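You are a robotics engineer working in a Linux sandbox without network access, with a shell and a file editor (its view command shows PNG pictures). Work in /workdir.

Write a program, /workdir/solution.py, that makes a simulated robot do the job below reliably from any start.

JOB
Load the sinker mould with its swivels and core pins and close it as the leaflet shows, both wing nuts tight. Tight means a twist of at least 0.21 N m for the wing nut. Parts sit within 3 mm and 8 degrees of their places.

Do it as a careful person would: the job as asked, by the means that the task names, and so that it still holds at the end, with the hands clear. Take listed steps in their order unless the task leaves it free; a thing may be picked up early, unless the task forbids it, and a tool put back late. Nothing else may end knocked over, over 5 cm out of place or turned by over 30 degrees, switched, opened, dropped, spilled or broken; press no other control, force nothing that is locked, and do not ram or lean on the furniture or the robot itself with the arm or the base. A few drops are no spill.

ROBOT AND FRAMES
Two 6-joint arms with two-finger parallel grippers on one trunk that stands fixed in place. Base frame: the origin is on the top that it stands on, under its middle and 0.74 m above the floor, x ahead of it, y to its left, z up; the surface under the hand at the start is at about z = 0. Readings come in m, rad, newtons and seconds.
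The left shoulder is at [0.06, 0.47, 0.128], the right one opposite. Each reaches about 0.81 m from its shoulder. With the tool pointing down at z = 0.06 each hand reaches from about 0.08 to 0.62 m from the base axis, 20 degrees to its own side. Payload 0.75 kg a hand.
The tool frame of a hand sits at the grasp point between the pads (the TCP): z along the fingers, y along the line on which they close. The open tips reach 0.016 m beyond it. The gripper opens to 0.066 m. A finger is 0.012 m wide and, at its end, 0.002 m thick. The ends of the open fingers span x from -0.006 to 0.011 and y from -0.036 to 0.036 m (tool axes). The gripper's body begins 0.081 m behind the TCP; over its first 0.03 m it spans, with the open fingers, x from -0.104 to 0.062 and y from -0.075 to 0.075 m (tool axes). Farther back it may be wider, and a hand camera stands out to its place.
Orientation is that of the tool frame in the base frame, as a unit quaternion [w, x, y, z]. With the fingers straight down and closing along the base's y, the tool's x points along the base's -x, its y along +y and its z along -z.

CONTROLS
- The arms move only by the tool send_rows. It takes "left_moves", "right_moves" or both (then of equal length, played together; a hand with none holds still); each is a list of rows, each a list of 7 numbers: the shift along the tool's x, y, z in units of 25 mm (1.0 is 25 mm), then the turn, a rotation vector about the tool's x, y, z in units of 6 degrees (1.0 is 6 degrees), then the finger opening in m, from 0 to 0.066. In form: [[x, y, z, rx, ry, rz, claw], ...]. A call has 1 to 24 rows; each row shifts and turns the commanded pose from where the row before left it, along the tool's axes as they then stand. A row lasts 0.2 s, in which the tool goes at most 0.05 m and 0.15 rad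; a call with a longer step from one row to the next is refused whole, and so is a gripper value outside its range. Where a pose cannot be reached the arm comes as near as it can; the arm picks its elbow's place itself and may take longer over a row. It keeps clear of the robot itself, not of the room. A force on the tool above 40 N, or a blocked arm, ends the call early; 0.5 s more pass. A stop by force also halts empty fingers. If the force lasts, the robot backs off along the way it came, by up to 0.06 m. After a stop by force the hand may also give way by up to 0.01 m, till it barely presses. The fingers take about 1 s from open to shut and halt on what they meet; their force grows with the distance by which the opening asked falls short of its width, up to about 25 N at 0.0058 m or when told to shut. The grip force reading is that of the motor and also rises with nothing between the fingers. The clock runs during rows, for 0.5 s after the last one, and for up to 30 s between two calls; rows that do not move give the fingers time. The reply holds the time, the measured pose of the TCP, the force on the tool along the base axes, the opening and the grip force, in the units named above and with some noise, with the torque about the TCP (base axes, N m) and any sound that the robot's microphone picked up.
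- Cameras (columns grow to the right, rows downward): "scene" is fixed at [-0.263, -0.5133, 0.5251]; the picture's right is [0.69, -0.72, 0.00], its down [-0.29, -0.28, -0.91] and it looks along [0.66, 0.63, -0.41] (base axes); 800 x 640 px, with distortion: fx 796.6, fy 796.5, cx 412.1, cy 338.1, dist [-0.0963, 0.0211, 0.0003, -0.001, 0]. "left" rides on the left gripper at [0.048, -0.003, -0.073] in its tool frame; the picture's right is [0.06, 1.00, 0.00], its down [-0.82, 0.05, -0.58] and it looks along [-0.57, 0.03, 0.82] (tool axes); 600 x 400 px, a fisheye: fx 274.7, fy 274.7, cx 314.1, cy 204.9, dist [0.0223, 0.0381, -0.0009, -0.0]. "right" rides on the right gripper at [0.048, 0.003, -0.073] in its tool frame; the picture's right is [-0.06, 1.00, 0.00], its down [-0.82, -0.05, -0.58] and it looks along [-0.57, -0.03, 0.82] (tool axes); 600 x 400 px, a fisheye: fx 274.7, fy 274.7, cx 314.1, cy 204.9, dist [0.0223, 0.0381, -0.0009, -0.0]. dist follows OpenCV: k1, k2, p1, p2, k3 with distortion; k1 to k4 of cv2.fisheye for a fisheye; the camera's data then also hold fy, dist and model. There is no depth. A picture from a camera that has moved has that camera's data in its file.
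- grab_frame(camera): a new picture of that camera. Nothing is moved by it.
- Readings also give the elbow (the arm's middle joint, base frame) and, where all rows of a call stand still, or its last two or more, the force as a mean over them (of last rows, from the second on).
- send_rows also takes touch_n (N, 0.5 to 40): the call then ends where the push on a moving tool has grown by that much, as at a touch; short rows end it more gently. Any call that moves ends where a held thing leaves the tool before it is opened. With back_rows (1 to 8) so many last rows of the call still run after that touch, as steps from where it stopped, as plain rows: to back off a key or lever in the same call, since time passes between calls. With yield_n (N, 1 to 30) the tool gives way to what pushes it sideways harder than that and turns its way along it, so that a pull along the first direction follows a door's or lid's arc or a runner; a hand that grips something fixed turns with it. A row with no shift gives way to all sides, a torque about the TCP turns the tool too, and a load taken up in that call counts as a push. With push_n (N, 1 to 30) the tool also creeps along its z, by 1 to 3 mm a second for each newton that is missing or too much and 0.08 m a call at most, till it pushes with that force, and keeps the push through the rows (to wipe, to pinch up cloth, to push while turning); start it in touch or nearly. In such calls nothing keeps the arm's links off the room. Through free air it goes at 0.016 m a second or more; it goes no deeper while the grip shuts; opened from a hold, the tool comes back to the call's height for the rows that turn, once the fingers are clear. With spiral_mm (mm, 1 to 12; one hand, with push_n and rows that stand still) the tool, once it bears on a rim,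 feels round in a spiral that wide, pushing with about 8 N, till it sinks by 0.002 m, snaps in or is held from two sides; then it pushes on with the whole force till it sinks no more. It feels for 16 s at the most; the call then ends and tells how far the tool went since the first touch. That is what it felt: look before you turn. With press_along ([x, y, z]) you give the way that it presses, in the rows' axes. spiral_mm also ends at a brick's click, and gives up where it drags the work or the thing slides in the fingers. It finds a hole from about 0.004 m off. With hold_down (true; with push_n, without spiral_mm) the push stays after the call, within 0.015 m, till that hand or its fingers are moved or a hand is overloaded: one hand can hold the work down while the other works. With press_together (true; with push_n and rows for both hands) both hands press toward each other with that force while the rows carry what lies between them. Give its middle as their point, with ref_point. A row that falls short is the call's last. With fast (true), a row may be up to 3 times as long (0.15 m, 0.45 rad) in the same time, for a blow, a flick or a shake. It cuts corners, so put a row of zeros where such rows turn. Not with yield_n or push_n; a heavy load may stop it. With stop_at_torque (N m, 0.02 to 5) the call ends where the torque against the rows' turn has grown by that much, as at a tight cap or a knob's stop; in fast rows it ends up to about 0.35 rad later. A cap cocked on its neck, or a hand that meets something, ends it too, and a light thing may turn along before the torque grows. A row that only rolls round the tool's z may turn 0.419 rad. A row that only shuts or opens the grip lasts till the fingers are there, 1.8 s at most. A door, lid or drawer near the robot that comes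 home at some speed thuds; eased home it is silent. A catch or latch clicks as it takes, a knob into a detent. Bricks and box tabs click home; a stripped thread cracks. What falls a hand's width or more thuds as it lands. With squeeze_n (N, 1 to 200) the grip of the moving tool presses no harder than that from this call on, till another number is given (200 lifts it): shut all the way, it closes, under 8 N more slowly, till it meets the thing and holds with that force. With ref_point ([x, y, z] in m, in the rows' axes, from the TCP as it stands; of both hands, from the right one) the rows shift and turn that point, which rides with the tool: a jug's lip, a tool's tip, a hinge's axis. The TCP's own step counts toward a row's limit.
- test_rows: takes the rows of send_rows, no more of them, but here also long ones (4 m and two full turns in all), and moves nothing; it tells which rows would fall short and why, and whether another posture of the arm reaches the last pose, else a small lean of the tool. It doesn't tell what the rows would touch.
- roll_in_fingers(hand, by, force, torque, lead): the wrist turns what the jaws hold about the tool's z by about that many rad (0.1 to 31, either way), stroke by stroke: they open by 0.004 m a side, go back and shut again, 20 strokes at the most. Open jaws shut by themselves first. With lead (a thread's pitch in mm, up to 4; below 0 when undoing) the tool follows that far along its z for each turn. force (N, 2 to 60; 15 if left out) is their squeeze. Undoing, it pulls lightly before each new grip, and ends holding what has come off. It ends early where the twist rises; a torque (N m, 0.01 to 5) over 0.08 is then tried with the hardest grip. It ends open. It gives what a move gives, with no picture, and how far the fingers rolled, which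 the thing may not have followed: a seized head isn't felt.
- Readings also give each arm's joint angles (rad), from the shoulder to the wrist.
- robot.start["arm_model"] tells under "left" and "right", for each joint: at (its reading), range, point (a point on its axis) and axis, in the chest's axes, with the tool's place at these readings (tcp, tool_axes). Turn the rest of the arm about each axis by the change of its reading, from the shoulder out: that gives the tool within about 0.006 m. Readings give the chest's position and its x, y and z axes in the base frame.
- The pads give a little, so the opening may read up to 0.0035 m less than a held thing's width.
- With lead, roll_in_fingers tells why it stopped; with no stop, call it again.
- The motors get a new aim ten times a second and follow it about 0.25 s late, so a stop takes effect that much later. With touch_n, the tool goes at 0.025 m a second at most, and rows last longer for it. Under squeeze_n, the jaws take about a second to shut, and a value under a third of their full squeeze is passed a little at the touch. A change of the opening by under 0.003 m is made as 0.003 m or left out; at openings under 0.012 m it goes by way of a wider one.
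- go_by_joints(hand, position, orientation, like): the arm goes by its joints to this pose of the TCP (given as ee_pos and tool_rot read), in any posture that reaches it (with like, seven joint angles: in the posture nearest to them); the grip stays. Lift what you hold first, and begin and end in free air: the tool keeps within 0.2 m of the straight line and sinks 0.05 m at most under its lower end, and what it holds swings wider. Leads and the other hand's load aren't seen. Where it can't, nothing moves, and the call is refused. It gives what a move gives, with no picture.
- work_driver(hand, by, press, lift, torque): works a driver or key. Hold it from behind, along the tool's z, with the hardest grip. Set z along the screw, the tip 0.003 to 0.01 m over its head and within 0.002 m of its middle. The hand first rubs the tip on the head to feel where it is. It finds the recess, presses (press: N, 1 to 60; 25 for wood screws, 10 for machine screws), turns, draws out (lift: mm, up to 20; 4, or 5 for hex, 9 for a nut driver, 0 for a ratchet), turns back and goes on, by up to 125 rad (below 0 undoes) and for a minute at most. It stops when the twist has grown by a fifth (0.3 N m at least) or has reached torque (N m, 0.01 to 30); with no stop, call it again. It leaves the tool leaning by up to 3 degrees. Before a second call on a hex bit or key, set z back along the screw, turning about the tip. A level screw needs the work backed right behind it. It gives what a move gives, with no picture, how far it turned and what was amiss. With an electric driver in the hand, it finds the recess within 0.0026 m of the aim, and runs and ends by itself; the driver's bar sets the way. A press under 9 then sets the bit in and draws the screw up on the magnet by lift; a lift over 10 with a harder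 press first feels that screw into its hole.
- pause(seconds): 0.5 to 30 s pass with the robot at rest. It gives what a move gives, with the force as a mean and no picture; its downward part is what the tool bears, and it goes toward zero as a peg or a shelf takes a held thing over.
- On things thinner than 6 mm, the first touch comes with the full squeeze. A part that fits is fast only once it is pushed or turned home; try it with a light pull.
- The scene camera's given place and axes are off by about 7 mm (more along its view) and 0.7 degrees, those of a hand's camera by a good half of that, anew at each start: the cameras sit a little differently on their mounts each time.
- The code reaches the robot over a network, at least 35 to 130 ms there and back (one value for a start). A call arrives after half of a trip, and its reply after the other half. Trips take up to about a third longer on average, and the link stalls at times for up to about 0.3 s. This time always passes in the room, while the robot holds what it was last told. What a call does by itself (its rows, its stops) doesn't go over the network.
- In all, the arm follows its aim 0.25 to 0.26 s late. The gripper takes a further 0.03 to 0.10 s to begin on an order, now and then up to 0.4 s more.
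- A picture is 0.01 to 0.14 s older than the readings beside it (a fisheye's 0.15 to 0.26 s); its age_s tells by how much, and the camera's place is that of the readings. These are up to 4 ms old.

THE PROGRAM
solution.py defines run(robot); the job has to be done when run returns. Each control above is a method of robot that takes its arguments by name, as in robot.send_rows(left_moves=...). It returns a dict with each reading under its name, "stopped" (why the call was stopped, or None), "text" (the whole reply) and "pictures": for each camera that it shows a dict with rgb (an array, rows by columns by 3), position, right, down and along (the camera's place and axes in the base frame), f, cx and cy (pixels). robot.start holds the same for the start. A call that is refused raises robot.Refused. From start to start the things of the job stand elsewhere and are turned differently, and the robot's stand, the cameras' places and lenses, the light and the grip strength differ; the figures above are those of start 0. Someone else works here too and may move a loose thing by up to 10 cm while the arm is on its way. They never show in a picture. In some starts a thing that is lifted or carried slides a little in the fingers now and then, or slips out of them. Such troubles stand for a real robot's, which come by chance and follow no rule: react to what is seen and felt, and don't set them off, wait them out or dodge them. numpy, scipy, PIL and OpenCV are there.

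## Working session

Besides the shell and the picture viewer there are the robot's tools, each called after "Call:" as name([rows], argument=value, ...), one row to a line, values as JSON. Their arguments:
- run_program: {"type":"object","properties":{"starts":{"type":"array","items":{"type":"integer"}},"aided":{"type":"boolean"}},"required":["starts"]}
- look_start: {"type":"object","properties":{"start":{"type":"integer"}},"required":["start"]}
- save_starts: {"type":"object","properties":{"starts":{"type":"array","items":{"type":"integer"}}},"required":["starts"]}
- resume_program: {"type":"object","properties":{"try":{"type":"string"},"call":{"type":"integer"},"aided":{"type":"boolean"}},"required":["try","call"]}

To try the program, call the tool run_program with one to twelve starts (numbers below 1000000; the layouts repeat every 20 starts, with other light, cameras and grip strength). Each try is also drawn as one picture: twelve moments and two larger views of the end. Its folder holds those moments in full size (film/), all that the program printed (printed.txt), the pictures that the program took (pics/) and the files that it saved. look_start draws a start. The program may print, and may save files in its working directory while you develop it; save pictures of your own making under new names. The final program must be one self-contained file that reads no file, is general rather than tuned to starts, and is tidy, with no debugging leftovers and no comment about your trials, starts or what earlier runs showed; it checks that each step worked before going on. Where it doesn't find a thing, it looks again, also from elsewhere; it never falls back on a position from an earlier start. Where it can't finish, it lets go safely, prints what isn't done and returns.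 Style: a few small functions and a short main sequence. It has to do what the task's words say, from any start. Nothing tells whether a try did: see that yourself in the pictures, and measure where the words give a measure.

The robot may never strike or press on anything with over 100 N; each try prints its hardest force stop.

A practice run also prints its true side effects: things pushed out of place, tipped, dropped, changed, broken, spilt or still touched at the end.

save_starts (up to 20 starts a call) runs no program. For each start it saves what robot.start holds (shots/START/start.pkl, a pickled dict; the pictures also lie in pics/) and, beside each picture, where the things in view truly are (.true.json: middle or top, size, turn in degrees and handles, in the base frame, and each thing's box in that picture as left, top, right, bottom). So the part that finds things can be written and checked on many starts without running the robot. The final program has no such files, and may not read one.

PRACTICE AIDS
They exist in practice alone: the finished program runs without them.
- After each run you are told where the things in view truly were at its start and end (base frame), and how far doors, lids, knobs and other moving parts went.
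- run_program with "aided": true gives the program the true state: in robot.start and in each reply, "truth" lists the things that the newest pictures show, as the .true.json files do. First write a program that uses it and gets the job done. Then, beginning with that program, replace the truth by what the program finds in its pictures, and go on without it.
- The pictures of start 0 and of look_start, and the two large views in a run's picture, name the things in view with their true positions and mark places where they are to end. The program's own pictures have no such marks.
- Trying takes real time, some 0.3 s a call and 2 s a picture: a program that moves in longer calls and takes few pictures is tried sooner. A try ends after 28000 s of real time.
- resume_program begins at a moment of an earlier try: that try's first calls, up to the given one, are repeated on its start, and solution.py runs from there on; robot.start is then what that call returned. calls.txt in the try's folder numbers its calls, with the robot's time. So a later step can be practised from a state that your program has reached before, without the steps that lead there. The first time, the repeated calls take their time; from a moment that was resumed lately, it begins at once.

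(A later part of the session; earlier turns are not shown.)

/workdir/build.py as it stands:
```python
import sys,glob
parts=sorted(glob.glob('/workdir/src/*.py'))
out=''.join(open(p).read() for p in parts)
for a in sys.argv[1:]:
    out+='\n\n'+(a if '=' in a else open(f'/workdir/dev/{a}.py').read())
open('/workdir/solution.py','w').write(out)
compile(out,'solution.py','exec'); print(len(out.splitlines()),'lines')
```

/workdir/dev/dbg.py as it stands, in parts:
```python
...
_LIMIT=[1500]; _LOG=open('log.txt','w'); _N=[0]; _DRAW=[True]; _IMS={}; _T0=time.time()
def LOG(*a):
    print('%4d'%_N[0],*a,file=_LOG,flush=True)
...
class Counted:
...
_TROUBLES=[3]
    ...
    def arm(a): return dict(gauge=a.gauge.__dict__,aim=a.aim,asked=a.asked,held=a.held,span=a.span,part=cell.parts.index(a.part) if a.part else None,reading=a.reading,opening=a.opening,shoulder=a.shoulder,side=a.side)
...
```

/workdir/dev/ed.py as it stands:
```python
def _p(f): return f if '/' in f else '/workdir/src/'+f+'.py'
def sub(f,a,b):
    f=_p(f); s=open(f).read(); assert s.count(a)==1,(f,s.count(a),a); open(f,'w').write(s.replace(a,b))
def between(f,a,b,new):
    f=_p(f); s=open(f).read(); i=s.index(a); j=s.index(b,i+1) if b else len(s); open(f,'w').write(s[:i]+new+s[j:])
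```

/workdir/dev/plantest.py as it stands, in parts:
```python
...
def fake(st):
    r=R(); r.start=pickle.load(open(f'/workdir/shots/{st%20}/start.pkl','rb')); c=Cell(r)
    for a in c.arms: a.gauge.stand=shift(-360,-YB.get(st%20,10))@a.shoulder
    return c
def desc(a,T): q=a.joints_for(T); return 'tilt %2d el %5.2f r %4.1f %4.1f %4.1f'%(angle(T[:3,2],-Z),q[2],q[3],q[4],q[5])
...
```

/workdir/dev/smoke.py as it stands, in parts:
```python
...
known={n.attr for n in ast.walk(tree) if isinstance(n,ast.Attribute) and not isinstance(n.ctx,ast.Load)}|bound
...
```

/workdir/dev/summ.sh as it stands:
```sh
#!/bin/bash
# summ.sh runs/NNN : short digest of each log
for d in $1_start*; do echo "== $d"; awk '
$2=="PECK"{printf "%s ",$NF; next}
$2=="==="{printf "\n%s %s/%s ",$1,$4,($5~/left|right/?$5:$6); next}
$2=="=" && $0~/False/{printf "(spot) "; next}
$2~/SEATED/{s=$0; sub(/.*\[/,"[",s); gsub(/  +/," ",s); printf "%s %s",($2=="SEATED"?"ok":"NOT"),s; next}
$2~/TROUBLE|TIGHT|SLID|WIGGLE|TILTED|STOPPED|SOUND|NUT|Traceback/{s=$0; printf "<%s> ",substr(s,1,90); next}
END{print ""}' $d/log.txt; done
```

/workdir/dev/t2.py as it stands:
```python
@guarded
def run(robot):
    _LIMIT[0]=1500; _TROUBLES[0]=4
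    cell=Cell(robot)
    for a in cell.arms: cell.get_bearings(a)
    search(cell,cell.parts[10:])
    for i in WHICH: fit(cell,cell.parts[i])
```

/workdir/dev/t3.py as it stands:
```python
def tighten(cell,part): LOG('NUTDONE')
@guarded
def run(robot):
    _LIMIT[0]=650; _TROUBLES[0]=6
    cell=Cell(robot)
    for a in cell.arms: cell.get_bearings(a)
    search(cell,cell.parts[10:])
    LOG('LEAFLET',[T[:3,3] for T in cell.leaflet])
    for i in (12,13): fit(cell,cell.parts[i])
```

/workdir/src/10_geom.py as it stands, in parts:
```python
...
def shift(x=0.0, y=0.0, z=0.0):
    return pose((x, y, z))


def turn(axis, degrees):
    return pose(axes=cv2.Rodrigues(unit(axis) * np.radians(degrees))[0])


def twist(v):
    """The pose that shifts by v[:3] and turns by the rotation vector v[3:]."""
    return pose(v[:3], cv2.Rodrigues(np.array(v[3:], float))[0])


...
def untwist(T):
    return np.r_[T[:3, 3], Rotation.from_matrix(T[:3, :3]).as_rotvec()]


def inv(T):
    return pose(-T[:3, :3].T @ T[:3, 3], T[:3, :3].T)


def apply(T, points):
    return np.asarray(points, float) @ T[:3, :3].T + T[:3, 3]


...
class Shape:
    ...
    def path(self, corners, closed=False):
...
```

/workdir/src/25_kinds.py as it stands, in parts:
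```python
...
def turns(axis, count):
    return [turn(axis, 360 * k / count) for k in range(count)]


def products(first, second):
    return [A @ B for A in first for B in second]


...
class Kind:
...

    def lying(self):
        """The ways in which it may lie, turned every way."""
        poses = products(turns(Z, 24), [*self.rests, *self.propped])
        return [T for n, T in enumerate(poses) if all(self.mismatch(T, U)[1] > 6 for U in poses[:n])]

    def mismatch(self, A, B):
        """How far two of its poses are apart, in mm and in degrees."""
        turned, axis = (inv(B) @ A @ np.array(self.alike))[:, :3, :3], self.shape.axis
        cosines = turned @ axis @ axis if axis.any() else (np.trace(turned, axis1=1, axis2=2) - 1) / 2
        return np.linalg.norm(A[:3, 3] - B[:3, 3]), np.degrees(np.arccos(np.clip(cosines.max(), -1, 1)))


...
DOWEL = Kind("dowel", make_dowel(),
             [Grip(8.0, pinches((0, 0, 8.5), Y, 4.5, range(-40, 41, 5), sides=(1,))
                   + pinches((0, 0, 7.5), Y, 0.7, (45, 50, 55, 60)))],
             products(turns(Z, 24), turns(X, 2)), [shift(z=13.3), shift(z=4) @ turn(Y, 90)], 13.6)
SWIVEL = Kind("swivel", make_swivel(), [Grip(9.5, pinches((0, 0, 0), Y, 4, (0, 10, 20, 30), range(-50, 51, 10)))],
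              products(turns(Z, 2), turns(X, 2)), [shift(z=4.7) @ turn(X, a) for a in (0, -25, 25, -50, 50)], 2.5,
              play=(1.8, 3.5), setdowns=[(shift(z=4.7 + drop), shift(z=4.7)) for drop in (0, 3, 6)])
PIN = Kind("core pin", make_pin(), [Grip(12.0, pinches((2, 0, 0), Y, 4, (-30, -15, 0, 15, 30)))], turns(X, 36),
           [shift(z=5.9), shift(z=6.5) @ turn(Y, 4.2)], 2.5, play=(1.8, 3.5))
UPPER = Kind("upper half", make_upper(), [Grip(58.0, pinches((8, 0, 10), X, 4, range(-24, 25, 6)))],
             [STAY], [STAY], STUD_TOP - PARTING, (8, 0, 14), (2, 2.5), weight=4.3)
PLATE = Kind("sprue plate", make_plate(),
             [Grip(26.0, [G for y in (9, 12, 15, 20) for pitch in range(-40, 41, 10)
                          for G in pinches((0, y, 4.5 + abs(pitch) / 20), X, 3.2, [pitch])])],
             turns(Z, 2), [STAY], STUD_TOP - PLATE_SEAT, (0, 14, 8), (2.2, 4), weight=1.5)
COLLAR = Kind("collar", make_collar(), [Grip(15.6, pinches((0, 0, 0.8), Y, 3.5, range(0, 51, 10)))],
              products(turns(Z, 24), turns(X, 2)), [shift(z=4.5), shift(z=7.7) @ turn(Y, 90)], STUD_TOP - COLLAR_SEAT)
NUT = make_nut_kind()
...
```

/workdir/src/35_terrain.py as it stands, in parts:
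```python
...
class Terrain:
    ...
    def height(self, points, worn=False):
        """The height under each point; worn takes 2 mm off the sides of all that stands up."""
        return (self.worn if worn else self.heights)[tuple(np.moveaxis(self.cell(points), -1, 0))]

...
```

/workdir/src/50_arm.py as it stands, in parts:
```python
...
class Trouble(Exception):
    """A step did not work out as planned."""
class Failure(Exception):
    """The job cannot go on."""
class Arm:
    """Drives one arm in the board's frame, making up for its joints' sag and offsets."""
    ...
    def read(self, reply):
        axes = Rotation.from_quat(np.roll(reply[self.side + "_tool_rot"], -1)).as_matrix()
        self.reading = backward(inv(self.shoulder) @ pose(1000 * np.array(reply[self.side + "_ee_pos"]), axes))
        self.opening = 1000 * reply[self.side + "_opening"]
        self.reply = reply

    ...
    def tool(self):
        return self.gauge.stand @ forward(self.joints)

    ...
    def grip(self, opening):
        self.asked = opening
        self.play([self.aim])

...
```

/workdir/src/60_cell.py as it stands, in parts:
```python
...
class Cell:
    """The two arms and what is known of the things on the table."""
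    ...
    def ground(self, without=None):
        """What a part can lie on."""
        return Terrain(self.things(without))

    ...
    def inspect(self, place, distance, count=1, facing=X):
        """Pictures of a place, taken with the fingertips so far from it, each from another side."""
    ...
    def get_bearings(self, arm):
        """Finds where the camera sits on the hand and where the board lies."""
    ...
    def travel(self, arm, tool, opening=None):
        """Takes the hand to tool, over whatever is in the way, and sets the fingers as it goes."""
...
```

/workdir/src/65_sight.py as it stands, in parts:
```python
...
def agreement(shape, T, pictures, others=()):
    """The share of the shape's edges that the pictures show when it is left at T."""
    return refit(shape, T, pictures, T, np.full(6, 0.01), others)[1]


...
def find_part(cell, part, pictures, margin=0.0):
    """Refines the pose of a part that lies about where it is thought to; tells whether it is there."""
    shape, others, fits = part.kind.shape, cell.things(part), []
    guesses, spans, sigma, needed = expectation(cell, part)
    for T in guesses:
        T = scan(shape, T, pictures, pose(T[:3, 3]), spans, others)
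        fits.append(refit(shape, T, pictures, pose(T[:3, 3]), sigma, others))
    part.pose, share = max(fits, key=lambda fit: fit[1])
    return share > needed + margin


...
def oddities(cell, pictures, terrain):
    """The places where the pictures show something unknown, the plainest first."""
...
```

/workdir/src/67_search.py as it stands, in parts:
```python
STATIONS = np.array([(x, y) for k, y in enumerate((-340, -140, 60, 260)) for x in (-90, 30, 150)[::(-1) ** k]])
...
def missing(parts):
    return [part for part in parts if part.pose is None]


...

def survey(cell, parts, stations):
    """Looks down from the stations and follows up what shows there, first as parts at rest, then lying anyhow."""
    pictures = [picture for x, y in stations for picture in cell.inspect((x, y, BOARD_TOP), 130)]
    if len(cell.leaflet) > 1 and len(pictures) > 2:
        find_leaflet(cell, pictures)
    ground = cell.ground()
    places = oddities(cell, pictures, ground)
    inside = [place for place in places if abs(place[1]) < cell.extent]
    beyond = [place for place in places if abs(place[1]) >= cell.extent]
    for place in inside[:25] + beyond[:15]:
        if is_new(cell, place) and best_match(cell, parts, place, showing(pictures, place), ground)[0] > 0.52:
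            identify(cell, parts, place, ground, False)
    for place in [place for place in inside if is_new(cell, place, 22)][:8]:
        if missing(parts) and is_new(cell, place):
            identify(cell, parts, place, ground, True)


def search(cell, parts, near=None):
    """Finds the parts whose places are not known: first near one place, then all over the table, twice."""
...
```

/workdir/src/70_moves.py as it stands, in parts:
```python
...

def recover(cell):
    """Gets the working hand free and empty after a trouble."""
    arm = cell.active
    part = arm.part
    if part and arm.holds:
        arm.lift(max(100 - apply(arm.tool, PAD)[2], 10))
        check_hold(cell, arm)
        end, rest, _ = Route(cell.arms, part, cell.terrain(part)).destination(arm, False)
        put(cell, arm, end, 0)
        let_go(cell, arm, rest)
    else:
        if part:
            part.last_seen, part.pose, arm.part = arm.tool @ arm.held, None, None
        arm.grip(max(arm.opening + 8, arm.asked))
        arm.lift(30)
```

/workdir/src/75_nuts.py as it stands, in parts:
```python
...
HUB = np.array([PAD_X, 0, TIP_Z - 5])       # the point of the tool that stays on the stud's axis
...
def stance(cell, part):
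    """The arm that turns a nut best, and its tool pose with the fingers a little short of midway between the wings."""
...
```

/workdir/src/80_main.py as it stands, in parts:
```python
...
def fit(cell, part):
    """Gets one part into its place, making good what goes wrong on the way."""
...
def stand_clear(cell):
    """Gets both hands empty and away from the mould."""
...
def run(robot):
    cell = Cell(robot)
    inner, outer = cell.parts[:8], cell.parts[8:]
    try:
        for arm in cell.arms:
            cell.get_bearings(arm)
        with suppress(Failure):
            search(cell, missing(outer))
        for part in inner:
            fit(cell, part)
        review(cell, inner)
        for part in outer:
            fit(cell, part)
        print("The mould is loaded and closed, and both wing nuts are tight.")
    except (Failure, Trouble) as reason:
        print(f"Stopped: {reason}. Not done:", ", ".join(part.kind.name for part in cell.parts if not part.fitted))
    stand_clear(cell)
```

```bash
cd /workdir; head -20 src/10_geom.py; grep -n "lying()\|find_part(\|search(\|last_seen" src/*.py dev/dbg.py dev/t2.py dev/t3.py
```

```text
from contextlib import suppress
from copy import copy
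from dataclasses import dataclass
from functools import lru_cache

import cv2
import numpy as np
from scipy.spatial import ConvexHull
from scipy.spatial.transform import Rotation

# ------------------------------------------------------------------ geometry
# Lengths are in mm and poses are 4 x 4 matrices throughout.

X, Y, Z = np.eye(3)


def unit(v):
    v = np.asarray(v, float)
    return v / (np.linalg.norm(v, axis=-1, keepdims=True) + 1e-12)

src/25_kinds.py:73:    last_seen: np.ndarray = None
src/65_sight.py:74:def find_part(cell, part, pictures, margin=0.0):
src/67_search.py:26:    finds = [(*recognise(cell, kind, place, pictures, ground, TUMBLED if tumbled else kind.lying()), part)
src/67_search.py:42:        find_part(cell, part, pictures)
src/67_search.py:69:def search(cell, parts, near=None):
src/67_search.py:81:    if part.last_seen is None:
src/67_search.py:82:        return search(cell, [part])
src/67_search.py:83:    place = apply(part.last_seen, part.kind.landmark)
src/67_search.py:85:    part.pose = part.last_seen
src/67_search.py:86:    if not find_part(cell, part, pictures, 0.1):
src/67_search.py:88:        search(cell, [part], place)
src/70_moves.py:26:    part.last_seen, part.pose = part.pose, None
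src/70_moves.py:34:    find_part(cell, part, pictures)
src/70_moves.py:38:    if not find_part(cell, part, pictures) or agreement(part.kind.shape, part.pose, pictures[1:], cell.things(part)) < 0.2:
src/70_moves.py:133:        _, part.pose = recognise(cell, NUT, place, pictures, cell.ground(), NUT.lying())
src/70_moves.py:134:    if not find_part(cell, part, pictures):
src/70_moves.py:176:            part.last_seen, part.pose, arm.part = arm.tool @ arm.held, None, None
src/80_main.py:35:            if not find_part(cell, part, pictures):
src/80_main.py:36:                part.last_seen, part.pose = part.pose, None
src/80_main.py:60:            search(cell, missing(outer))
dev/dbg.py:90:    pickle.dump(dict(arms=[arm(a) for a in cell.arms],active=cell.arms.index(cell.active),parts=[(p.pose,p.fitted,p.last_seen) for p in cell.parts]),open('s%04d.pkl'%_N[0],'wb')); LOG('STATE',tag)
dev/dbg.py:94:    for p,(T,ok,l) in zip(cell.parts,d['parts']): p.pose,p.fitted,p.last_seen=T,ok,l
dev/t2.py:6:    search(cell,cell.parts[10:])
dev/t3.py:7:    search(cell,cell.parts[10:])
```

```bash
cd /workdir; python3 - <<'EOF'
import sys; sys.path.insert(0,'dev')
from ed import *
sub('10_geom','from functools import lru_cache','from functools import cached_property, lru_cache')
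sub('25_kinds','''    def lying(self):
        """The ways in which it may lie, turned every way."""
        poses = products(turns(Z, 24), [*self.rests, *self.propped])
        return [T for n, T in enumerate(poses) if all(self.mismatch(T, U)[1] > 6 for U in poses[:n])]
''','''    @cached_property
    def lying(self):
        """The ways in which it may lie, turned every way; a long part in finer steps."""
        count = 12 * max(2, round(np.linalg.norm(self.shape.skin - self.landmark, axis=1).max() / 10))
        poses = products(turns(Z, count), [*self.rests, *self.propped])
        return [T for n, T in enumerate(poses) if all(self.mismatch(T, U)[1] > 144 / count for U in poses[:n])]
''')
sub('65_sight','''def find_part(cell, part, pictures, margin=0.0):
    """Refines the pose of a part that lies about where it is thought to; tells whether it is there."""''','''def find_part(cell, part, pictures):
    """Refines the pose of a part that lies about where it is thought to; gives the share of edges to spare."""''')
sub('65_sight','return share > needed + margin','return share - needed')
sub('67_search','kind.lying())','kind.lying)')
sub('70_moves','NUT.lying())','NUT.lying)')
sub('70_moves','''    if not find_part(cell, part, pictures) or agreement(''','''    if find_part(cell, part, pictures) < 0 or agreement(''')
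sub('70_moves','''    if not find_part(cell, part, pictures):
        lose''','''    if find_part(cell, part, pictures) < 0:
        lose''')
sub('80_main','if not find_part(cell, part, pictures):','if find_part(cell, part, pictures) < 0:')
sub('80_main','''        with suppress(Failure):
            search(cell, missing(outer))
''','''        search(cell, missing(outer))
''')
s=open('src/67_search.py').read()
s=s[:s.index('def search(')]+'''def search(cell, parts):
    """Looks all over the table, twice if need be, for the parts whose places are not known."""
    for stations in (STATIONS, STATIONS - 40):
        if missing(parts):
            survey(cell, parts, stations)


def find_again(cell, part):
    """Looks for a part where it was last seen; the less plainly it shows there, the farther round it looks too."""
    spare, old = 0, None
    if part.last_seen is not None:
        part.pose, place = part.last_seen, apply(part.last_seen, part.kind.landmark)
        spare = find_part(cell, part, cell.inspect(place, 45, 2))
        if spare < 0.25:
            old, part.pose = part.pose, None
            survey(cell, [part], place[:2] + [(-45, -45), (45, 45)], [place])
    if spare < 0.1:
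        search(cell, [part])
    if part.pose is None:
        if spare <= 0:
            raise Failure(f"a {part.kind.name} is not to be seen")
        part.pose = old
'''
open('src/67_search.py','w').write(s)
sub('67_search','def survey(cell, parts, stations):','def survey(cell, parts, stations, hints=()):')
sub('67_search','places = oddities(cell, pictures, ground)','places = [*hints, *oddities(cell, pictures, ground)]')
sub('70_moves','''            part.last_seen, part.pose, arm.part = arm.tool @ arm.held, None, None
''','''            part.last_seen, part.pose, arm.part = fallen(cell, part, arm.tool @ arm.held), None, None
''')
sub('70_moves','''def recover(cell):''','''def fallen(cell, part, T):
    """Where a part that slips out at T comes down: back where it was taken from, if that lies below."""
    if np.hypot(*(T - part.pose)[:2, 3]) < 15:
        return part.pose
    outline = apply(T, part.kind.shape.skin)
    return shift(z=(cell.ground().height(outline) - outline[:, 2]).max()) @ T


def recover(cell):''')
EOF
cat > dev/drop.py <<'EOF'
# dev only: lets go of chosen parts once, to exercise the recovery
_RNG=[None]; _DROPS={}
def _let_fall(arm,tag):
    LOG('TROUBLE-MADE',tag,arm.part.kind.name,(arm.tool@arm.held)[:3,3])
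    arm.grip(arm.span+5); arm.grip(0); raise Trouble('dropped')
_lift0=Arm.lift
def _lift(arm,height):
    d=_DROPS.get(arm.part)
    if d and d[0]=='lift':
        del _DROPS[arm.part]; _lift0(arm,d[1]); _let_fall(arm,d)
    _lift0(arm,height)
Arm.lift=_lift
_put0=put
def put(cell,arm,goal,entry):
    d=_DROPS.pop(arm.part,None)
    if d:
        end=shift(z=entry+28)@goal@inv(arm.held)
        T=arm.tool@twist(untwist(inv(arm.tool)@end)*d[1]); T[2,3]=max(T[2,3],end[2,3],arm.tool[2,3])
        cell.travel(arm,T); _let_fall(arm,d)
    _put0(cell,arm,goal,entry)
def _choose(robot,cell,which,modes):
    rng=np.random.default_rng(int(robot.start['pictures']['left']['rgb'].sum()))
    for i in which:
        m=modes[rng.integers(len(modes))]
        _DROPS[cell.parts[i]]=('lift',int(rng.uniform(12,40))) if m=='lift' else ('way',round(min(rng.uniform(0.2,1.2),1),2))
@guarded
def run(robot):
    _LIMIT[0]=LIMIT; _TROUBLES[0]=20
    cell=Cell(robot); _choose(robot,cell,WHICH,MODES)
    for a in cell.arms: cell.get_bearings(a)
    search(cell,cell.parts[10:])
    for i in WHICH:
        n=_N[0]; _LIMIT[0]=min(n+330,LIMIT)
        try: fit(cell,cell.parts[i])
        except (Failure,SystemError) as e:
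            LOG('TROUBLE-GAVEUP',e); print('gave up',i,e); _LIMIT[0]=_N[0]+60
            if _N[0]>=LIMIT: break
            stand_clear(cell)
def tighten(cell,part): LOG('NUTDONE')
EOF
python3 build.py dbg drop "WHICH=(0,2,5,8,9,10)" "MODES=('lift',)" "LIMIT=900" && python3 dev/smoke.py; cat > /tmp/t.py <<'EOF'
import sys; sys.path.insert(0,'/workdir/dev')
from plantest import *
for k in (DOWEL,SWIVEL,PIN,UPPER,PLATE,COLLAR,NUT):
    t=time.time(); print(k.name,len(k.lying),'%.1f'%(time.time()-t))
for st in (3,13,18,17):
    c=fake(st)
    for p in c.parts[12:]:
      for h in (0,40,100):
        p.pose=p.goal@turn(Z,h); a,T=stance(c,p); print(st,'screw',a.side,desc(a,T),apply(T,HUB),'%.0f'%np.degrees(np.arctan2(T[1,0],T[0,0])))
EOF
python3 /tmp/t.py
```

```text
1947 lines
undefined: set()
unknown attrs: set()
unused: {'_RNG', 'load_state'}
dowel 13 0.0
swivel 60 0.1
core pin 144 0.4
upper half 144 0.3
sprue plate 78 0.2
collar 13 0.0
wing nut 156 0.4
3 screw left tilt  0 el -0.32 r  0.0  1.4 -1.3 [42. 98. 79.] -151
3 screw left tilt  0 el -0.31 r  0.0  1.3 -2.0 [42. 98. 79.] -111
3 screw left tilt  0 el -0.34 r  0.0  1.4  0.1 [42. 98. 79.] 129
3 screw right tilt  0 el -0.39 r -0.0  1.4 -2.8 [ 42. -98.  79.] 29
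3 screw right tilt  0 el -0.43 r -0.0  1.4 -0.4 [ 42. -98.  79.] -111
3 screw right tilt  0 el -0.42 r  0.0  1.4 -1.4 [ 42. -98.  79.] -51
13 screw left tilt 12 el -0.54 r -0.0  1.2 -1.4 [42. 98. 79.] -151
13 screw left tilt 12 el -0.52 r -0.0  1.2 -2.1 [42. 98. 79.] -112
13 screw left tilt 12 el -0.57 r -0.0  1.2 -0.0 [42. 98. 79.] 129
13 screw right tilt  0 el -0.03 r -0.0  1.2  0.2 [ 42. -98.  79.] -151
13 screw right tilt  0 el -0.03 r  0.0  1.2 -0.5 [ 42. -98.  79.] -111
13 screw right tilt  0 el -0.02 r  0.0  1.2 -1.5 [ 42. -98.  79.] -51
18 screw left tilt  0 el  0.04 r  0.0  1.2 -1.1 [42. 98. 79.] -151
18 screw left tilt  0 el  0.05 r  0.0  1.2 -1.8 [42. 98. 79.] -111
18 screw left tilt  0 el  0.06 r  0.0  1.2 -2.9 [42. 98. 79.] -51
18 screw left tilt 12 el -0.52 r -0.0  1.2 -1.4 [ 42. -98.  79.] -151
18 screw left tilt 12 el -0.50 r -0.0  1.2 -2.1 [ 42. -98.  79.] -112
18 screw left tilt 12 el -0.54 r -0.0  1.2 -0.0 [ 42. -98.  79.] 129
17 screw left tilt  4 el -0.48 r -0.0  1.3 -1.4 [42. 98. 79.] -151
17 screw left tilt  4 el -0.46 r -0.0  1.3 -2.1 [42. 98. 79.] -111
17 screw left tilt  4 el -0.50 r  0.0  1.4  0.0 [42. 98. 79.] 129
17 screw right tilt  0 el -0.17 r -0.0  1.3 -2.9 [ 42. -98.  79.] 29
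17 screw right tilt  0 el -0.21 r -0.0  1.3 -0.4 [ 42. -98.  79.] -111
17 screw right tilt  0 el -0.19 r  0.0  1.3 -1.5 [ 42. -98.  79.] -51
```

Call:
run_program(starts=[100,113,117,101,104,105])

```text
start 100: the program ran to its end; ended at 860 s after 638 calls; force stops 0; side effects: none; picture: runs/038_start100/film.png
truly, at the start (base frame, m): locating dowel middle [0.445, 0.44, 0.035], turned -90.0 degrees; locating dowel middle [0.445, 0.4, 0.035], turned -90.0 degrees; barrel swivel middle [0.275, 0.365, 0.03], turned -90.0 degrees; barrel swivel middle [0.275, 0.32, 0.03], turned -90.0 degrees; barrel swivel middle [0.275, 0.275, 0.03], turned -90.0 degrees; core pin middle [0.289, -0.055, 0.031], turned -90.0 degrees; core pin middle [0.289, -0.1, 0.031], turned -90.0 degrees; core pin middle [0.289, -0.145, 0.031], turned -90.0 degrees; upper mould half middle [0.37, 0.365, 0.047], turned -90.0 degrees; sprue plate middle [0.455, -0.145, 0.03], turned -90.0 degrees; spacer collar middle [0.416, -0.062, 0.023], turned 28.0 degrees; spacer collar middle [0.468, 0.18, 0.023], turned -33.0 degrees; wing nut middle [0.4, -0.227, 0.023], turned -109.0 degrees; wing nut middle [0.351, -0.23, 0.023], turned 161.0 degrees; lower mould half middle [0.393, 0.11, 0.049], turned -90.0 degrees; mould project board middle [0.36, 0.11, 0.017], turned -90.0 degrees
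truly, at the end (base frame, m): locating dowel middle [0.445, 0.44, 0.035], turned -90.0 degrees; locating dowel middle [0.428, 0.012, 0.038], turned 98.0 degrees; barrel swivel middle [0.275, 0.365, 0.03], turned -90.0 degrees; barrel swivel middle [0.275, 0.32, 0.03], turned -90.0 degrees; barrel swivel middle [0.372, 0.124, 0.037], turned -89.0 degrees; core pin middle [0.397, 0.096, 0.036], turned -89.0 degrees; core pin middle [0.289, -0.1, 0.031], turned -90.0 degrees; core pin middle [0.289, -0.145, 0.031], turned -90.0 degrees; upper mould half middle [0.41, 0.11, 0.059], turned -89.0 degrees; sprue plate middle [0.402, 0.111, 0.056], turned -90.0 degrees; spacer collar middle [0.401, 0.208, 0.065], turned 73.0 degrees; spacer collar middle [0.468, 0.18, 0.023], turned -33.0 degrees; wing nut middle [0.4, -0.227, 0.023], turned -109.0 degrees; wing nut middle [0.351, -0.23, 0.023], turned 161.0 degrees; lower mould half middle [0.393, 0.11, 0.049], turned -89.0 degrees; blue fishing t-shirt middle [0.405, -0.409, 0.035], its own corners (two of the hem, then the upper outer ends) [[0.41, -0.328, 0.002], [0.428, -0.404, 0.001], [0.307, -0.425, 0.001], [0.478, -0.348, 0.003]], the middle of its top edge [0.353, -0.501, 0.002], 17% lying open
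calls 638 time 1226 cpu 104 MB 409

start 113: the program ran to its end; ended at 699 s after 516 calls; force stops 0; side effects: none; picture: runs/038_start113/film.png
truly, at the start (base frame, m): locating dowel middle [0.445, 0.24, 0.035], turned -90.0 degrees; locating dowel middle [0.445, 0.2, 0.035], turned -90.0 degrees; barrel swivel middle [0.275, 0.165, 0.03], turned -90.0 degrees; barrel swivel middle [0.275, 0.12, 0.03], turned -90.0 degrees; barrel swivel middle [0.275, 0.075, 0.03], turned -90.0 degrees; core pin middle [0.289, -0.255, 0.031], turned -90.0 degrees; core pin middle [0.289, -0.3, 0.031], turned -90.0 degrees; core pin middle [0.289, -0.345, 0.031], turned -90.0 degrees; upper mould half middle [0.37, 0.165, 0.047], turned -90.0 degrees; sprue plate middle [0.455, -0.345, 0.03], turned -90.0 degrees; spacer collar middle [0.469, -0.208, 0.023], turned -155.0 degrees; spacer collar middle [0.382, -0.24, 0.023], turned -78.0 degrees; wing nut middle [0.36, -0.405, 0.023], turned -4.0 degrees; wing nut middle [0.312, -0.397, 0.023], turned 101.0 degrees; lower mould half middle [0.393, -0.09, 0.049], turned -90.0 degrees; mould project board middle [0.36, -0.09, 0.017], turned -90.0 degrees
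truly, at the end (base frame, m): locating dowel middle [0.445, 0.24, 0.035], turned -90.0 degrees; barrel swivel middle [0.275, 0.165, 0.03], turned -90.0 degrees; barrel swivel middle [0.275, 0.12, 0.03], turned -90.0 degrees; barrel swivel middle [0.372, -0.076, 0.037], turned -90.0 degrees; core pin middle [0.396, -0.104, 0.036], turned -90.0 degrees; core pin middle [0.289, -0.3, 0.031], turned -90.0 degrees; core pin middle [0.289, -0.345, 0.031], turned -90.0 degrees; upper mould half middle [0.41, -0.089, 0.059], turned -90.0 degrees; sprue plate middle [0.402, -0.09, 0.056], turned 90.0 degrees; spacer collar middle [0.401, 0.008, 0.065], turned -180.0 degrees; spacer collar middle [0.382, -0.24, 0.023], turned -78.0 degrees; wing nut middle [0.36, -0.405, 0.023], turned -4.0 degrees; wing nut middle [0.312, -0.397, 0.023], turned 101.0 degrees; lower mould half middle [0.393, -0.09, 0.049], turned -90.0 degrees; mould project board middle [0.36, -0.09, 0.017], turned -90.0 degrees; mould leaflet middle [0.628, -0.131, 0.133], turned -91.0 degrees
calls 516 time 906 cpu 97 MB 401

start 117: the program ran to its end; ended at 961 s after 668 calls; force stops 0; side effects: none; picture: runs/038_start117/film.png
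truly, at the start (base frame, m): locating dowel middle [0.445, 0.29, 0.035], turned -90.0 degrees; locating dowel middle [0.445, 0.25, 0.035], turned -90.0 degrees; barrel swivel middle [0.275, 0.215, 0.03], turned -90.0 degrees; barrel swivel middle [0.275, 0.17, 0.03], turned -90.0 degrees; barrel swivel middle [0.275, 0.125, 0.03], turned -90.0 degrees; core pin middle [0.289, -0.205, 0.031], turned -90.0 degrees; core pin middle [0.289, -0.25, 0.031], turned -90.0 degrees; core pin middle [0.289, -0.295, 0.031], turned -90.0 degrees; upper mould half middle [0.37, 0.215, 0.047], turned -90.0 degrees; sprue plate middle [0.455, -0.295, 0.03], turned -90.0 degrees; spacer collar middle [0.498, -0.145, 0.023], turned 7.0 degrees; spacer collar middle [0.406, -0.216, 0.023], turned -43.0 degrees; wing nut middle [0.33, -0.383, 0.023], turned 53.0 degrees; wing nut middle [0.397, -0.33, 0.023], turned 108.0 degrees; lower mould half middle [0.393, -0.04, 0.049], turned -90.0 degrees; mould project board middle [0.36, -0.04, 0.017], turned -90.0 degrees
truly, at the end (base frame, m): locating dowel middle [0.445, 0.29, 0.035], turned -90.0 degrees; locating dowel middle [0.427, -0.138, 0.038], turned 172.0 degrees; barrel swivel middle [0.275, 0.215, 0.03], turned -90.0 degrees; barrel swivel middle [0.275, 0.17, 0.03], turned -90.0 degrees; barrel swivel middle [0.372, -0.027, 0.037], turned 89.0 degrees; core pin middle [0.396, -0.055, 0.036], turned -90.0 degrees; core pin middle [0.289, -0.251, 0.031], turned -90.0 degrees; core pin middle [0.289, -0.296, 0.031], turned -90.0 degrees; upper mould half middle [0.41, -0.04, 0.059], turned -90.0 degrees; sprue plate middle [0.402, -0.041, 0.056], turned 90.0 degrees; spacer collar middle [0.403, 0.057, 0.065], turned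 -74.0 degrees; spacer collar middle [0.406, -0.216, 0.023], turned -43.0 degrees; wing nut middle [0.33, -0.383, 0.023], turned 53.0 degrees; wing nut middle [0.397, -0.33, 0.023], turned 108.0 degrees; lower mould half middle [0.393, -0.04, 0.049], turned -90.0 degrees; mould project board middle [0.36, -0.04, 0.017], turned -90.0 degrees
calls 668 time 1345 cpu 121 MB 404

start 101: the program ran to its end; ended at 808 s after 592 calls; force stops 0; side effects: none; picture: runs/038_start101/film.png
truly, at the start (base frame, m): locating dowel middle [0.445, 0.34, 0.035], turned -90.0 degrees; locating dowel middle [0.445, 0.3, 0.035], turned -90.0 degrees; barrel swivel middle [0.275, 0.265, 0.03], turned -90.0 degrees; barrel swivel middle [0.275, 0.22, 0.03], turned -90.0 degrees; barrel swivel middle [0.275, 0.175, 0.03], turned -90.0 degrees; core pin middle [0.289, -0.155, 0.031], turned -90.0 degrees; core pin middle [0.289, -0.2, 0.031], turned -90.0 degrees; core pin middle [0.289, -0.245, 0.031], turned -90.0 degrees; upper mould half middle [0.37, 0.265, 0.047], turned -90.0 degrees; sprue plate middle [0.455, -0.245, 0.03], turned -90.0 degrees; spacer collar middle [0.391, -0.178, 0.023], turned -46.0 degrees; spacer collar middle [0.486, -0.098, 0.023], turned 16.0 degrees; wing nut middle [0.409, -0.347, 0.023], turned 171.0 degrees; wing nut middle [0.326, -0.355, 0.023], turned -125.0 degrees; lower mould half middle [0.393, 0.01, 0.049], turned -90.0 degrees; mould project board middle [0.36, 0.01, 0.017], turned -90.0 degrees
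truly, at the end (base frame, m): locating dowel middle [0.445, 0.34, 0.035], turned -90.0 degrees; locating dowel middle [0.428, -0.088, 0.038], turned -157.0 degrees; barrel swivel middle [0.275, 0.22, 0.03], turned -90.0 degrees; barrel swivel middle [0.373, 0.023, 0.037], turned -90.0 degrees; core pin middle [0.396, -0.005, 0.036], turned -90.0 degrees; core pin middle [0.289, -0.201, 0.031], turned -90.0 degrees; core pin middle [0.289, -0.246, 0.031], turned -90.0 degrees; upper mould half middle [0.411, 0.009, 0.059], turned -90.0 degrees; sprue plate middle [0.403, 0.01, 0.056], turned -90.0 degrees; spacer collar middle [0.391, -0.178, 0.023], turned -46.0 degrees; spacer collar middle [0.402, 0.107, 0.065], turned 38.0 degrees; wing nut middle [0.409, -0.347, 0.023], turned 170.0 degrees; wing nut middle [0.326, -0.355, 0.023], turned -125.0 degrees; lower mould half middle [0.394, 0.009, 0.049], turned -90.0 degrees; mould project board middle [0.36, 0.01, 0.017], turned -90.0 degrees; blue fishing t-shirt middle [0.405, -0.509, 0.035], its own corners (two of the hem, then the upper outer ends) [[0.41, -0.428, 0.002], [0.428, -0.504, 0.001], [0.307, -0.525, 0.001], [0.478, -0.448, 0.003]], the middle of its top edge [0.352, -0.601, 0.002], 17% lying open
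calls 592 time 1135 cpu 104 MB 398

start 104: the program ran to its end; ended at 1321 s after 876 calls; force stops 0; side effects: none; picture: runs/038_start104/film.png
truly, at the start (base frame, m): locating dowel middle [0.445, 0.34, 0.035], turned -90.0 degrees; locating dowel middle [0.445, 0.3, 0.035], turned -90.0 degrees; barrel swivel middle [0.275, 0.265, 0.03], turned -90.0 degrees; barrel swivel middle [0.275, 0.22, 0.03], turned -90.0 degrees; barrel swivel middle [0.275, 0.175, 0.03], turned -90.0 degrees; core pin middle [0.289, -0.155, 0.031], turned -90.0 degrees; core pin middle [0.289, -0.2, 0.031], turned -90.0 degrees; core pin middle [0.289, -0.245, 0.031], turned -90.0 degrees; upper mould half middle [0.37, 0.265, 0.047], turned -90.0 degrees; sprue plate middle [0.455, -0.245, 0.03], turned -90.0 degrees; spacer collar middle [0.504, -0.063, 0.023], turned -117.0 degrees; spacer collar middle [0.493, -0.206, 0.023], turned 160.0 degrees; wing nut middle [0.499, -0.323, 0.023], turned -167.0 degrees; wing nut middle [0.326, -0.295, 0.023], turned 51.0 degrees; lower mould half middle [0.393, 0.01, 0.049], turned -90.0 degrees; mould project board middle [0.36, 0.01, 0.017], turned -90.0 degrees
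truly, at the end (base frame, m): locating dowel middle [0.445, 0.34, 0.035], turned -90.0 degrees; locating dowel middle [0.427, -0.088, 0.038], turned -172.0 degrees; barrel swivel middle [0.275, 0.265, 0.03], turned -90.0 degrees; barrel swivel middle [0.275, 0.22, 0.03], turned -90.0 degrees; barrel swivel middle [0.373, 0.023, 0.037], turned 89.0 degrees; core pin middle [0.396, -0.005, 0.036], turned -90.0 degrees; core pin middle [0.289, -0.201, 0.031], turned -90.0 degrees; core pin middle [0.289, -0.246, 0.031], turned -90.0 degrees; upper mould half middle [0.411, 0.01, 0.059], turned -90.0 degrees; sprue plate middle [0.247, -0.013, 0.022], turned 93.0 degrees; spacer collar middle [0.403, 0.107, 0.057], turned -126.0 degrees; spacer collar middle [0.493, -0.206, 0.023], turned 160.0 degrees; wing nut middle [0.5, -0.323, 0.023], turned -167.0 degrees; wing nut middle [0.327, -0.295, 0.023], turned 51.0 degrees; lower mould half middle [0.393, 0.01, 0.049], turned -90.0 degrees; mould project board middle [0.36, 0.01, 0.017], turned -90.0 degrees
gave up 9 call limit
calls 877 time 2160 cpu 192 MB 375

start 105: the program ran to its end; ended at 1063 s after 591 calls; force stops 0; side effects: none; picture: runs/038_start105/film.png
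truly, at the start (base frame, m): locating dowel middle [0.445, 0.39, 0.035], turned -90.0 degrees; locating dowel middle [0.445, 0.35, 0.035], turned -90.0 degrees; barrel swivel middle [0.275, 0.315, 0.03], turned -90.0 degrees; barrel swivel middle [0.275, 0.27, 0.03], turned -90.0 degrees; barrel swivel middle [0.275, 0.225, 0.03], turned -90.0 degrees; core pin middle [0.289, -0.105, 0.031], turned -90.0 degrees; core pin middle [0.289, -0.15, 0.031], turned -90.0 degrees; core pin middle [0.289, -0.195, 0.031], turned -90.0 degrees; upper mould half middle [0.37, 0.315, 0.047], turned -90.0 degrees; sprue plate middle [0.455, -0.195, 0.03], turned -90.0 degrees; spacer collar middle [0.31, 0.044, 0.023], turned -162.0 degrees; spacer collar middle [0.486, 0.045, 0.023], turned -134.0 degrees; wing nut middle [0.359, -0.22, 0.023], turned 142.0 degrees; wing nut middle [0.385, -0.275, 0.027], turned -90.0 degrees; lower mould half middle [0.393, 0.06, 0.049], turned -90.0 degrees; mould project board middle [0.36, 0.06, 0.017], turned -90.0 degrees
truly, at the end (base frame, m): locating dowel middle [0.445, 0.39, 0.035], turned -90.0 degrees; locating dowel middle [0.427, -0.039, 0.038], turned -81.0 degrees; barrel swivel middle [0.275, 0.315, 0.03], turned -90.0 degrees; barrel swivel middle [0.275, 0.27, 0.03], turned -90.0 degrees; barrel swivel middle [0.371, 0.074, 0.037], turned -89.0 degrees; core pin middle [0.395, 0.046, 0.036], turned -90.0 degrees; core pin middle [0.289, -0.15, 0.031], turned -90.0 degrees; core pin middle [0.289, -0.195, 0.031], turned -90.0 degrees; upper mould half middle [0.409, 0.059, 0.059], turned -90.0 degrees; sprue plate middle [0.401, 0.059, 0.056], turned -90.0 degrees; spacer collar middle [0.401, 0.157, 0.065], turned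 -96.0 degrees; spacer collar middle [0.486, 0.045, 0.023], turned -134.0 degrees; wing nut middle [0.359, -0.22, 0.023], turned 142.0 degrees; wing nut middle [0.307, -0.281, 0.027], turned -84.0 degrees; lower mould half middle [0.393, 0.06, 0.049], turned -90.0 degrees; blue fishing t-shirt middle [0.405, -0.461, 0.033], its own corners (two of the hem, then the upper outer ends) [[0.41, -0.378, 0.002], [0.428, -0.454, 0.001], [0.307, -0.475, 0.001], [0.478, -0.398, 0.003]], the middle of its top edge [0.353, -0.551, 0.002], 17% lying open
calls 591 time 1643 cpu 342 MB 465
```

```bash
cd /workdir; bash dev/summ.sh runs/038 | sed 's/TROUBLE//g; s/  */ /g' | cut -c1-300
```

```text
== runs/038_start100

67 dowel/left < 83 -MADE ('lift', 35) dowel [ 84.04 291.15 67.61]> < 85 dropped> 
91 dowel/left (spot) -0.1 
123 dowel/left < 138 SLID? 1> 12.7! 1.1 ok [ 0.27 -0. 2.5 ] 0.3 deg
200 swivel/left < 215 -MADE ('lift', 27) swivel [-85.59 166.34 56.36]> < 217 dropped> 
223 swivel/left 2.4! 0.9 ok [ 0.11 -0.26 0.14] 0.3 deg
282 core/left < 299 -MADE ('lift', 29) core pin [ -98.77 -164.14 58.75]> < 301 dropped> 
307 core/left 0.5 ok [-0.26 0.16 -0.52] 1.7 deg
345 upper/left < 360 -MADE ('lift', 35) upper half [ 0.49 256.3 58.45]> < 362 dropped> 
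368 upper/left < 409 WIGGLE> < 415 WIGGLE> < 420 WIGGLE> 1.4 ok [0.3 0.41 0.05] 0.5 deg
435 sprue/right < 451 -MADE ('lift', 38) sprue plate [ 93.31 -256.13 60.64]> < 453 dropped> 
459 sprue/right (spot) 0.8 
492 sprue/left 0.8 ok [0.61 0.55 0.66] 0.5 deg
535 collar/right < 551 -MADE ('lift', 32) collar [ 55.32 -172.83 54.39]> < 553 dropped> 
559 collar/right < 581 SLID? 1> < 583 SLID? 2> (spot) -0.7 
598 collar/left 0.9 ok [-0.11 0.04 -1.42] 0.7 deg
== runs/038_start101

63 dowel/left < 80 -MADE ('lift', 20) dowel [ 83.66 290.69 52.68]> < 82 dropped> 
88 dowel/left (spot) 1.1 
120 dowel/right 1.2 ok [-0.49 0.03 1.4 ] 0.3 deg
162 swivel/left < 178 -MADE ('lift', 33) swivel [-84.79 166.09 61.25]> < 180 dropped> 
186 swivel/left 2.0! 1.1 ok [ 0.65 -0.37 0. ] 0.5 deg
244 core/right < 260 -MADE ('lift', 15) core pin [ -98.36 -166.18 44.71]> < 262 dropped> 
268 core/right -0.0 ok [-0.79 -0.43 -0.48] 0.8 deg
306 upper/left < 322 -MADE ('lift', 18) upper half [ -0.12 256.69 41.31]> < 324 dropped> 
342 upper/left 42.0! < 394 WIGGLE> < 400 WIGGLE> < 406 WIGGLE> < 412 WIGGLE> 19.9 ok [0.21 0.07 0.48] 0.4 deg
417 sprue/right < 433 -MADE ('lift', 16) sprue plate [ 93.22 -256.17 37.8 ]> < 435 dropped> 
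453 sprue/right < 472 SLID? 1> < 485 SLID? 1> 1.7 ok [0.95 0.36 1.04] 0.3 deg
499 collar/right < 515 -MADE ('lift', 17) collar [ 122.52 -104.79 37.27]> < 517 dropped> 
523 collar/right (spot) 0.4 
553 collar/left 0.8 ok [0.19 0.48 0.03] 0.9 deg
== runs/038_start104

63 dowel/left < 79 -MADE ('lift', 12) dowel [ 84.21 290.54 45.61]> < 81 dropped> 
87 dowel/left (spot) 0.4 
118 dowel/right 1.2 ok [-0.13 -0.03 -0.16] 0.2 deg
161 swivel/left < 177 -MADE ('lift', 22) swivel [-85.97 166.59 51.29]> < 179 dropped> 
185 swivel/left 1.3 ok [ 1.16 -0.93 0.57] 1.2 deg
221 core/right < 238 -MADE ('lift', 29) core pin [ -98.76 -166.81 58.17]> < 240 dropped> 
258 core/right -1.2 ok [-0.62 -0.48 -0.57] 1.0 deg
291 upper/left < 307 -MADE ('lift', 37) upper half [ -0.4 257.04 59.93]> < 309 dropped> 
315 upper/left < 362 WIGGLE> 2.1 ok [ 0.49 -0.26 0.17] 0.4 deg
370 sprue/right < 385 -MADE ('lift', 19) sprue plate [ 91.5 -255.4 41.24]> < 387 dropped> 
405 sprue/right < 441 SLID? 1> < 441 TILTED> < 442 WIGGLE> < 443 SLID? 1> < 443 TILTED> 17.2! < 445 SLID? 1> < 447 SLID? 2> < 472 SLID? 1> < 472 TILTED> < 473 WIGGLE> < 474 SLID? 1> < 474 TILTED> 16.5! < 476 SLID? 1> < 478 SLID? 2> < 501 SLID? 1> < 501 TILTED> < 502 WIGGLE> < 503 SLID? 1> < 503 TILT
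654 sprue/right (spot) < 672 SLID? 1> 0.7 < 687 the sprue plate is not where it was> < 701 -GAVEUP call limit> 
702 collar/right < 725 -MADE ('lift', 33) collar [144.78 -76.23 54.61]> < 727 dropped> 
733 collar/right < 758 SLID? 1> < 760 SLID? 2> (spot) 6.5 
776 collar/left < 782 the collar is not where it was> 
796 collar/left < 816 SLID? 1> 0.8 < 841 the collar is not where it was> NOT [-0.18 0.06 -3.58] 0.3 deg
855 collar/left < 862 the collar is not where it was> ok [ 0.01 -0.25 -2.03] 0.7 deg
== runs/038_start105

139 dowel/left < 155 -MADE ('lift', 21) dowel [ 83.66 290.61 54.9 ]> < 157 dropped> 
163 dowel/left (spot) 0.3 
195 dowel/right 0.6 ok [ 0.05 0.01 -1.6 ] 0.2 deg
240 swivel/left < 256 -MADE ('lift', 29) swivel [-85.87 166.2 59.58]> < 258 dropped> 
264 swivel/left 1.0 ok [-0.32 0.04 0.31] 0.3 deg
314 core/left < 331 -MADE ('lift', 31) core pin [ -98.62 -164.46 62.67]> < 333 dropped> 
340 core/left 0.7 ok [-1.46 -0.14 -0.61] 1.7 deg
379 upper/left < 394 -MADE ('lift', 30) upper half [ -1.11 256.88 54.92]> < 396 dropped> 
402 upper/left < 437 WIGGLE> < 443 WIGGLE> < 449 WIGGLE> 1.2 ok [ 0.05 -0.2 0.41] 0.4 deg
461 sprue/right < 478 -MADE ('lift', 13) sprue plate [ 91.77 -255.75 36.49]> < 480 dropped> 
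486 sprue/right < 514 SLID? 1> < 520 WIGGLE> 0.7 ok [-0.26 -0.45 0.59] 0.5 deg
527 collar/left < 542 -MADE ('lift', 20) collar [-49.99 -17.17 42.39]> < 544 dropped> 
550 collar/left 0.6 ok [-0.15 0.21 -0.32] 0.8 deg
== runs/038_start113

67 dowel/left < 83 -MADE ('lift', 18) dowel [ 84.92 289.69 52.75]> < 85 dropped> 
91 dowel/left (spot) < 108 SLID? 1> 0.6 
122 dowel/right 0.5 ok [-0.19 -0.16 -2.03] 0.4 deg
160 swivel/right < 176 -MADE ('lift', 14) swivel [-83.92 165.56 45.26]> < 178 dropped> 
184 swivel/right 1.1 ok [0.76 0.07 0.31] 0.4 deg
225 core/right < 240 -MADE ('lift', 27) core pin [ -99.17 -166.4 55.28]> < 242 dropped> 
248 core/right -0.3 ok [ 0.26 0.16 -0.52] 1.1 deg
286 upper/left < 301 -MADE ('lift', 35) upper half [ 0.85 256.63 58.97]> < 303 dropped> 
309 upper/left (spot) 0.6 
339 upper/right 0.9 ok [0.27 0.02 0.66] 0.3 deg
383 sprue/right < 397 -MADE ('lift', 36) sprue plate [ 91.95 -256.59 57.04]> < 399 dropped> 
405 sprue/right 1.5 ok [ 0.28 -0.42 0.75] 0.8 deg
455 collar/right < 469 -MADE ('lift', 31) collar [ 108.08 -119.63 49.52]> < 471 dropped> 
477 collar/right < 495 SLID? 1> 0.0 ok [-0.08 0.26 1.72] 1.2 deg
== runs/038_start117

63 dowel/left < 79 -MADE ('lift', 32) dowel [ 84.04 290.64 66.4 ]> < 81 dropped> 
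87 dowel/left (spot) 0.7 
118 dowel/right 0.7 ok [ 0.09 0.15 -1.82] 0.0 deg
162 swivel/left < 178 -MADE ('lift', 24) swivel [-84.95 165.43 54.7 ]> < 180 dropped> 
186 swivel/left 1.2 ok [ 0.44 -0.45 0.08] 2.0 deg
229 core/right < 246 -MADE ('lift', 26) core pin [ -99.09 -165.32 54.14]> < 248 dropped> 
254 core/right 2.7! -1.0 NOT [-2.31 -0.17 -0.29] 1.8 deg
300 core/right -0.2 ok [-0.76 -0.43 -0.3 ] 0.2 deg
334 upper/left < 350 -MADE ('lift', 21) upper half [ 0.84 256.15 43.01]> < 352 dropped> 
366 upper/left 41.9! < 426 WIGGLE> < 432 WIGGLE> 1.1 ok [0.05 0.85 0.23] 0.4 deg
444 sprue/right < 460 -MADE ('lift', 21) sprue plate [ 93.78 -254.83 43.67]> < 462 dropped> 
480 sprue/right 0.6 ok [ 0.15 -0.42 0.42] 0.8 deg
535 collar/right < 551 -MADE ('lift', 22) collar [ 137.92 -105.66 44.3 ]> < 553 dropped> 
559 collar/right (spot) 1.1 
601 collar/left < 618 SLID? 1> 21.2! 1.4 ok [0.65 0.41 1.1 ] 1.5 deg
```

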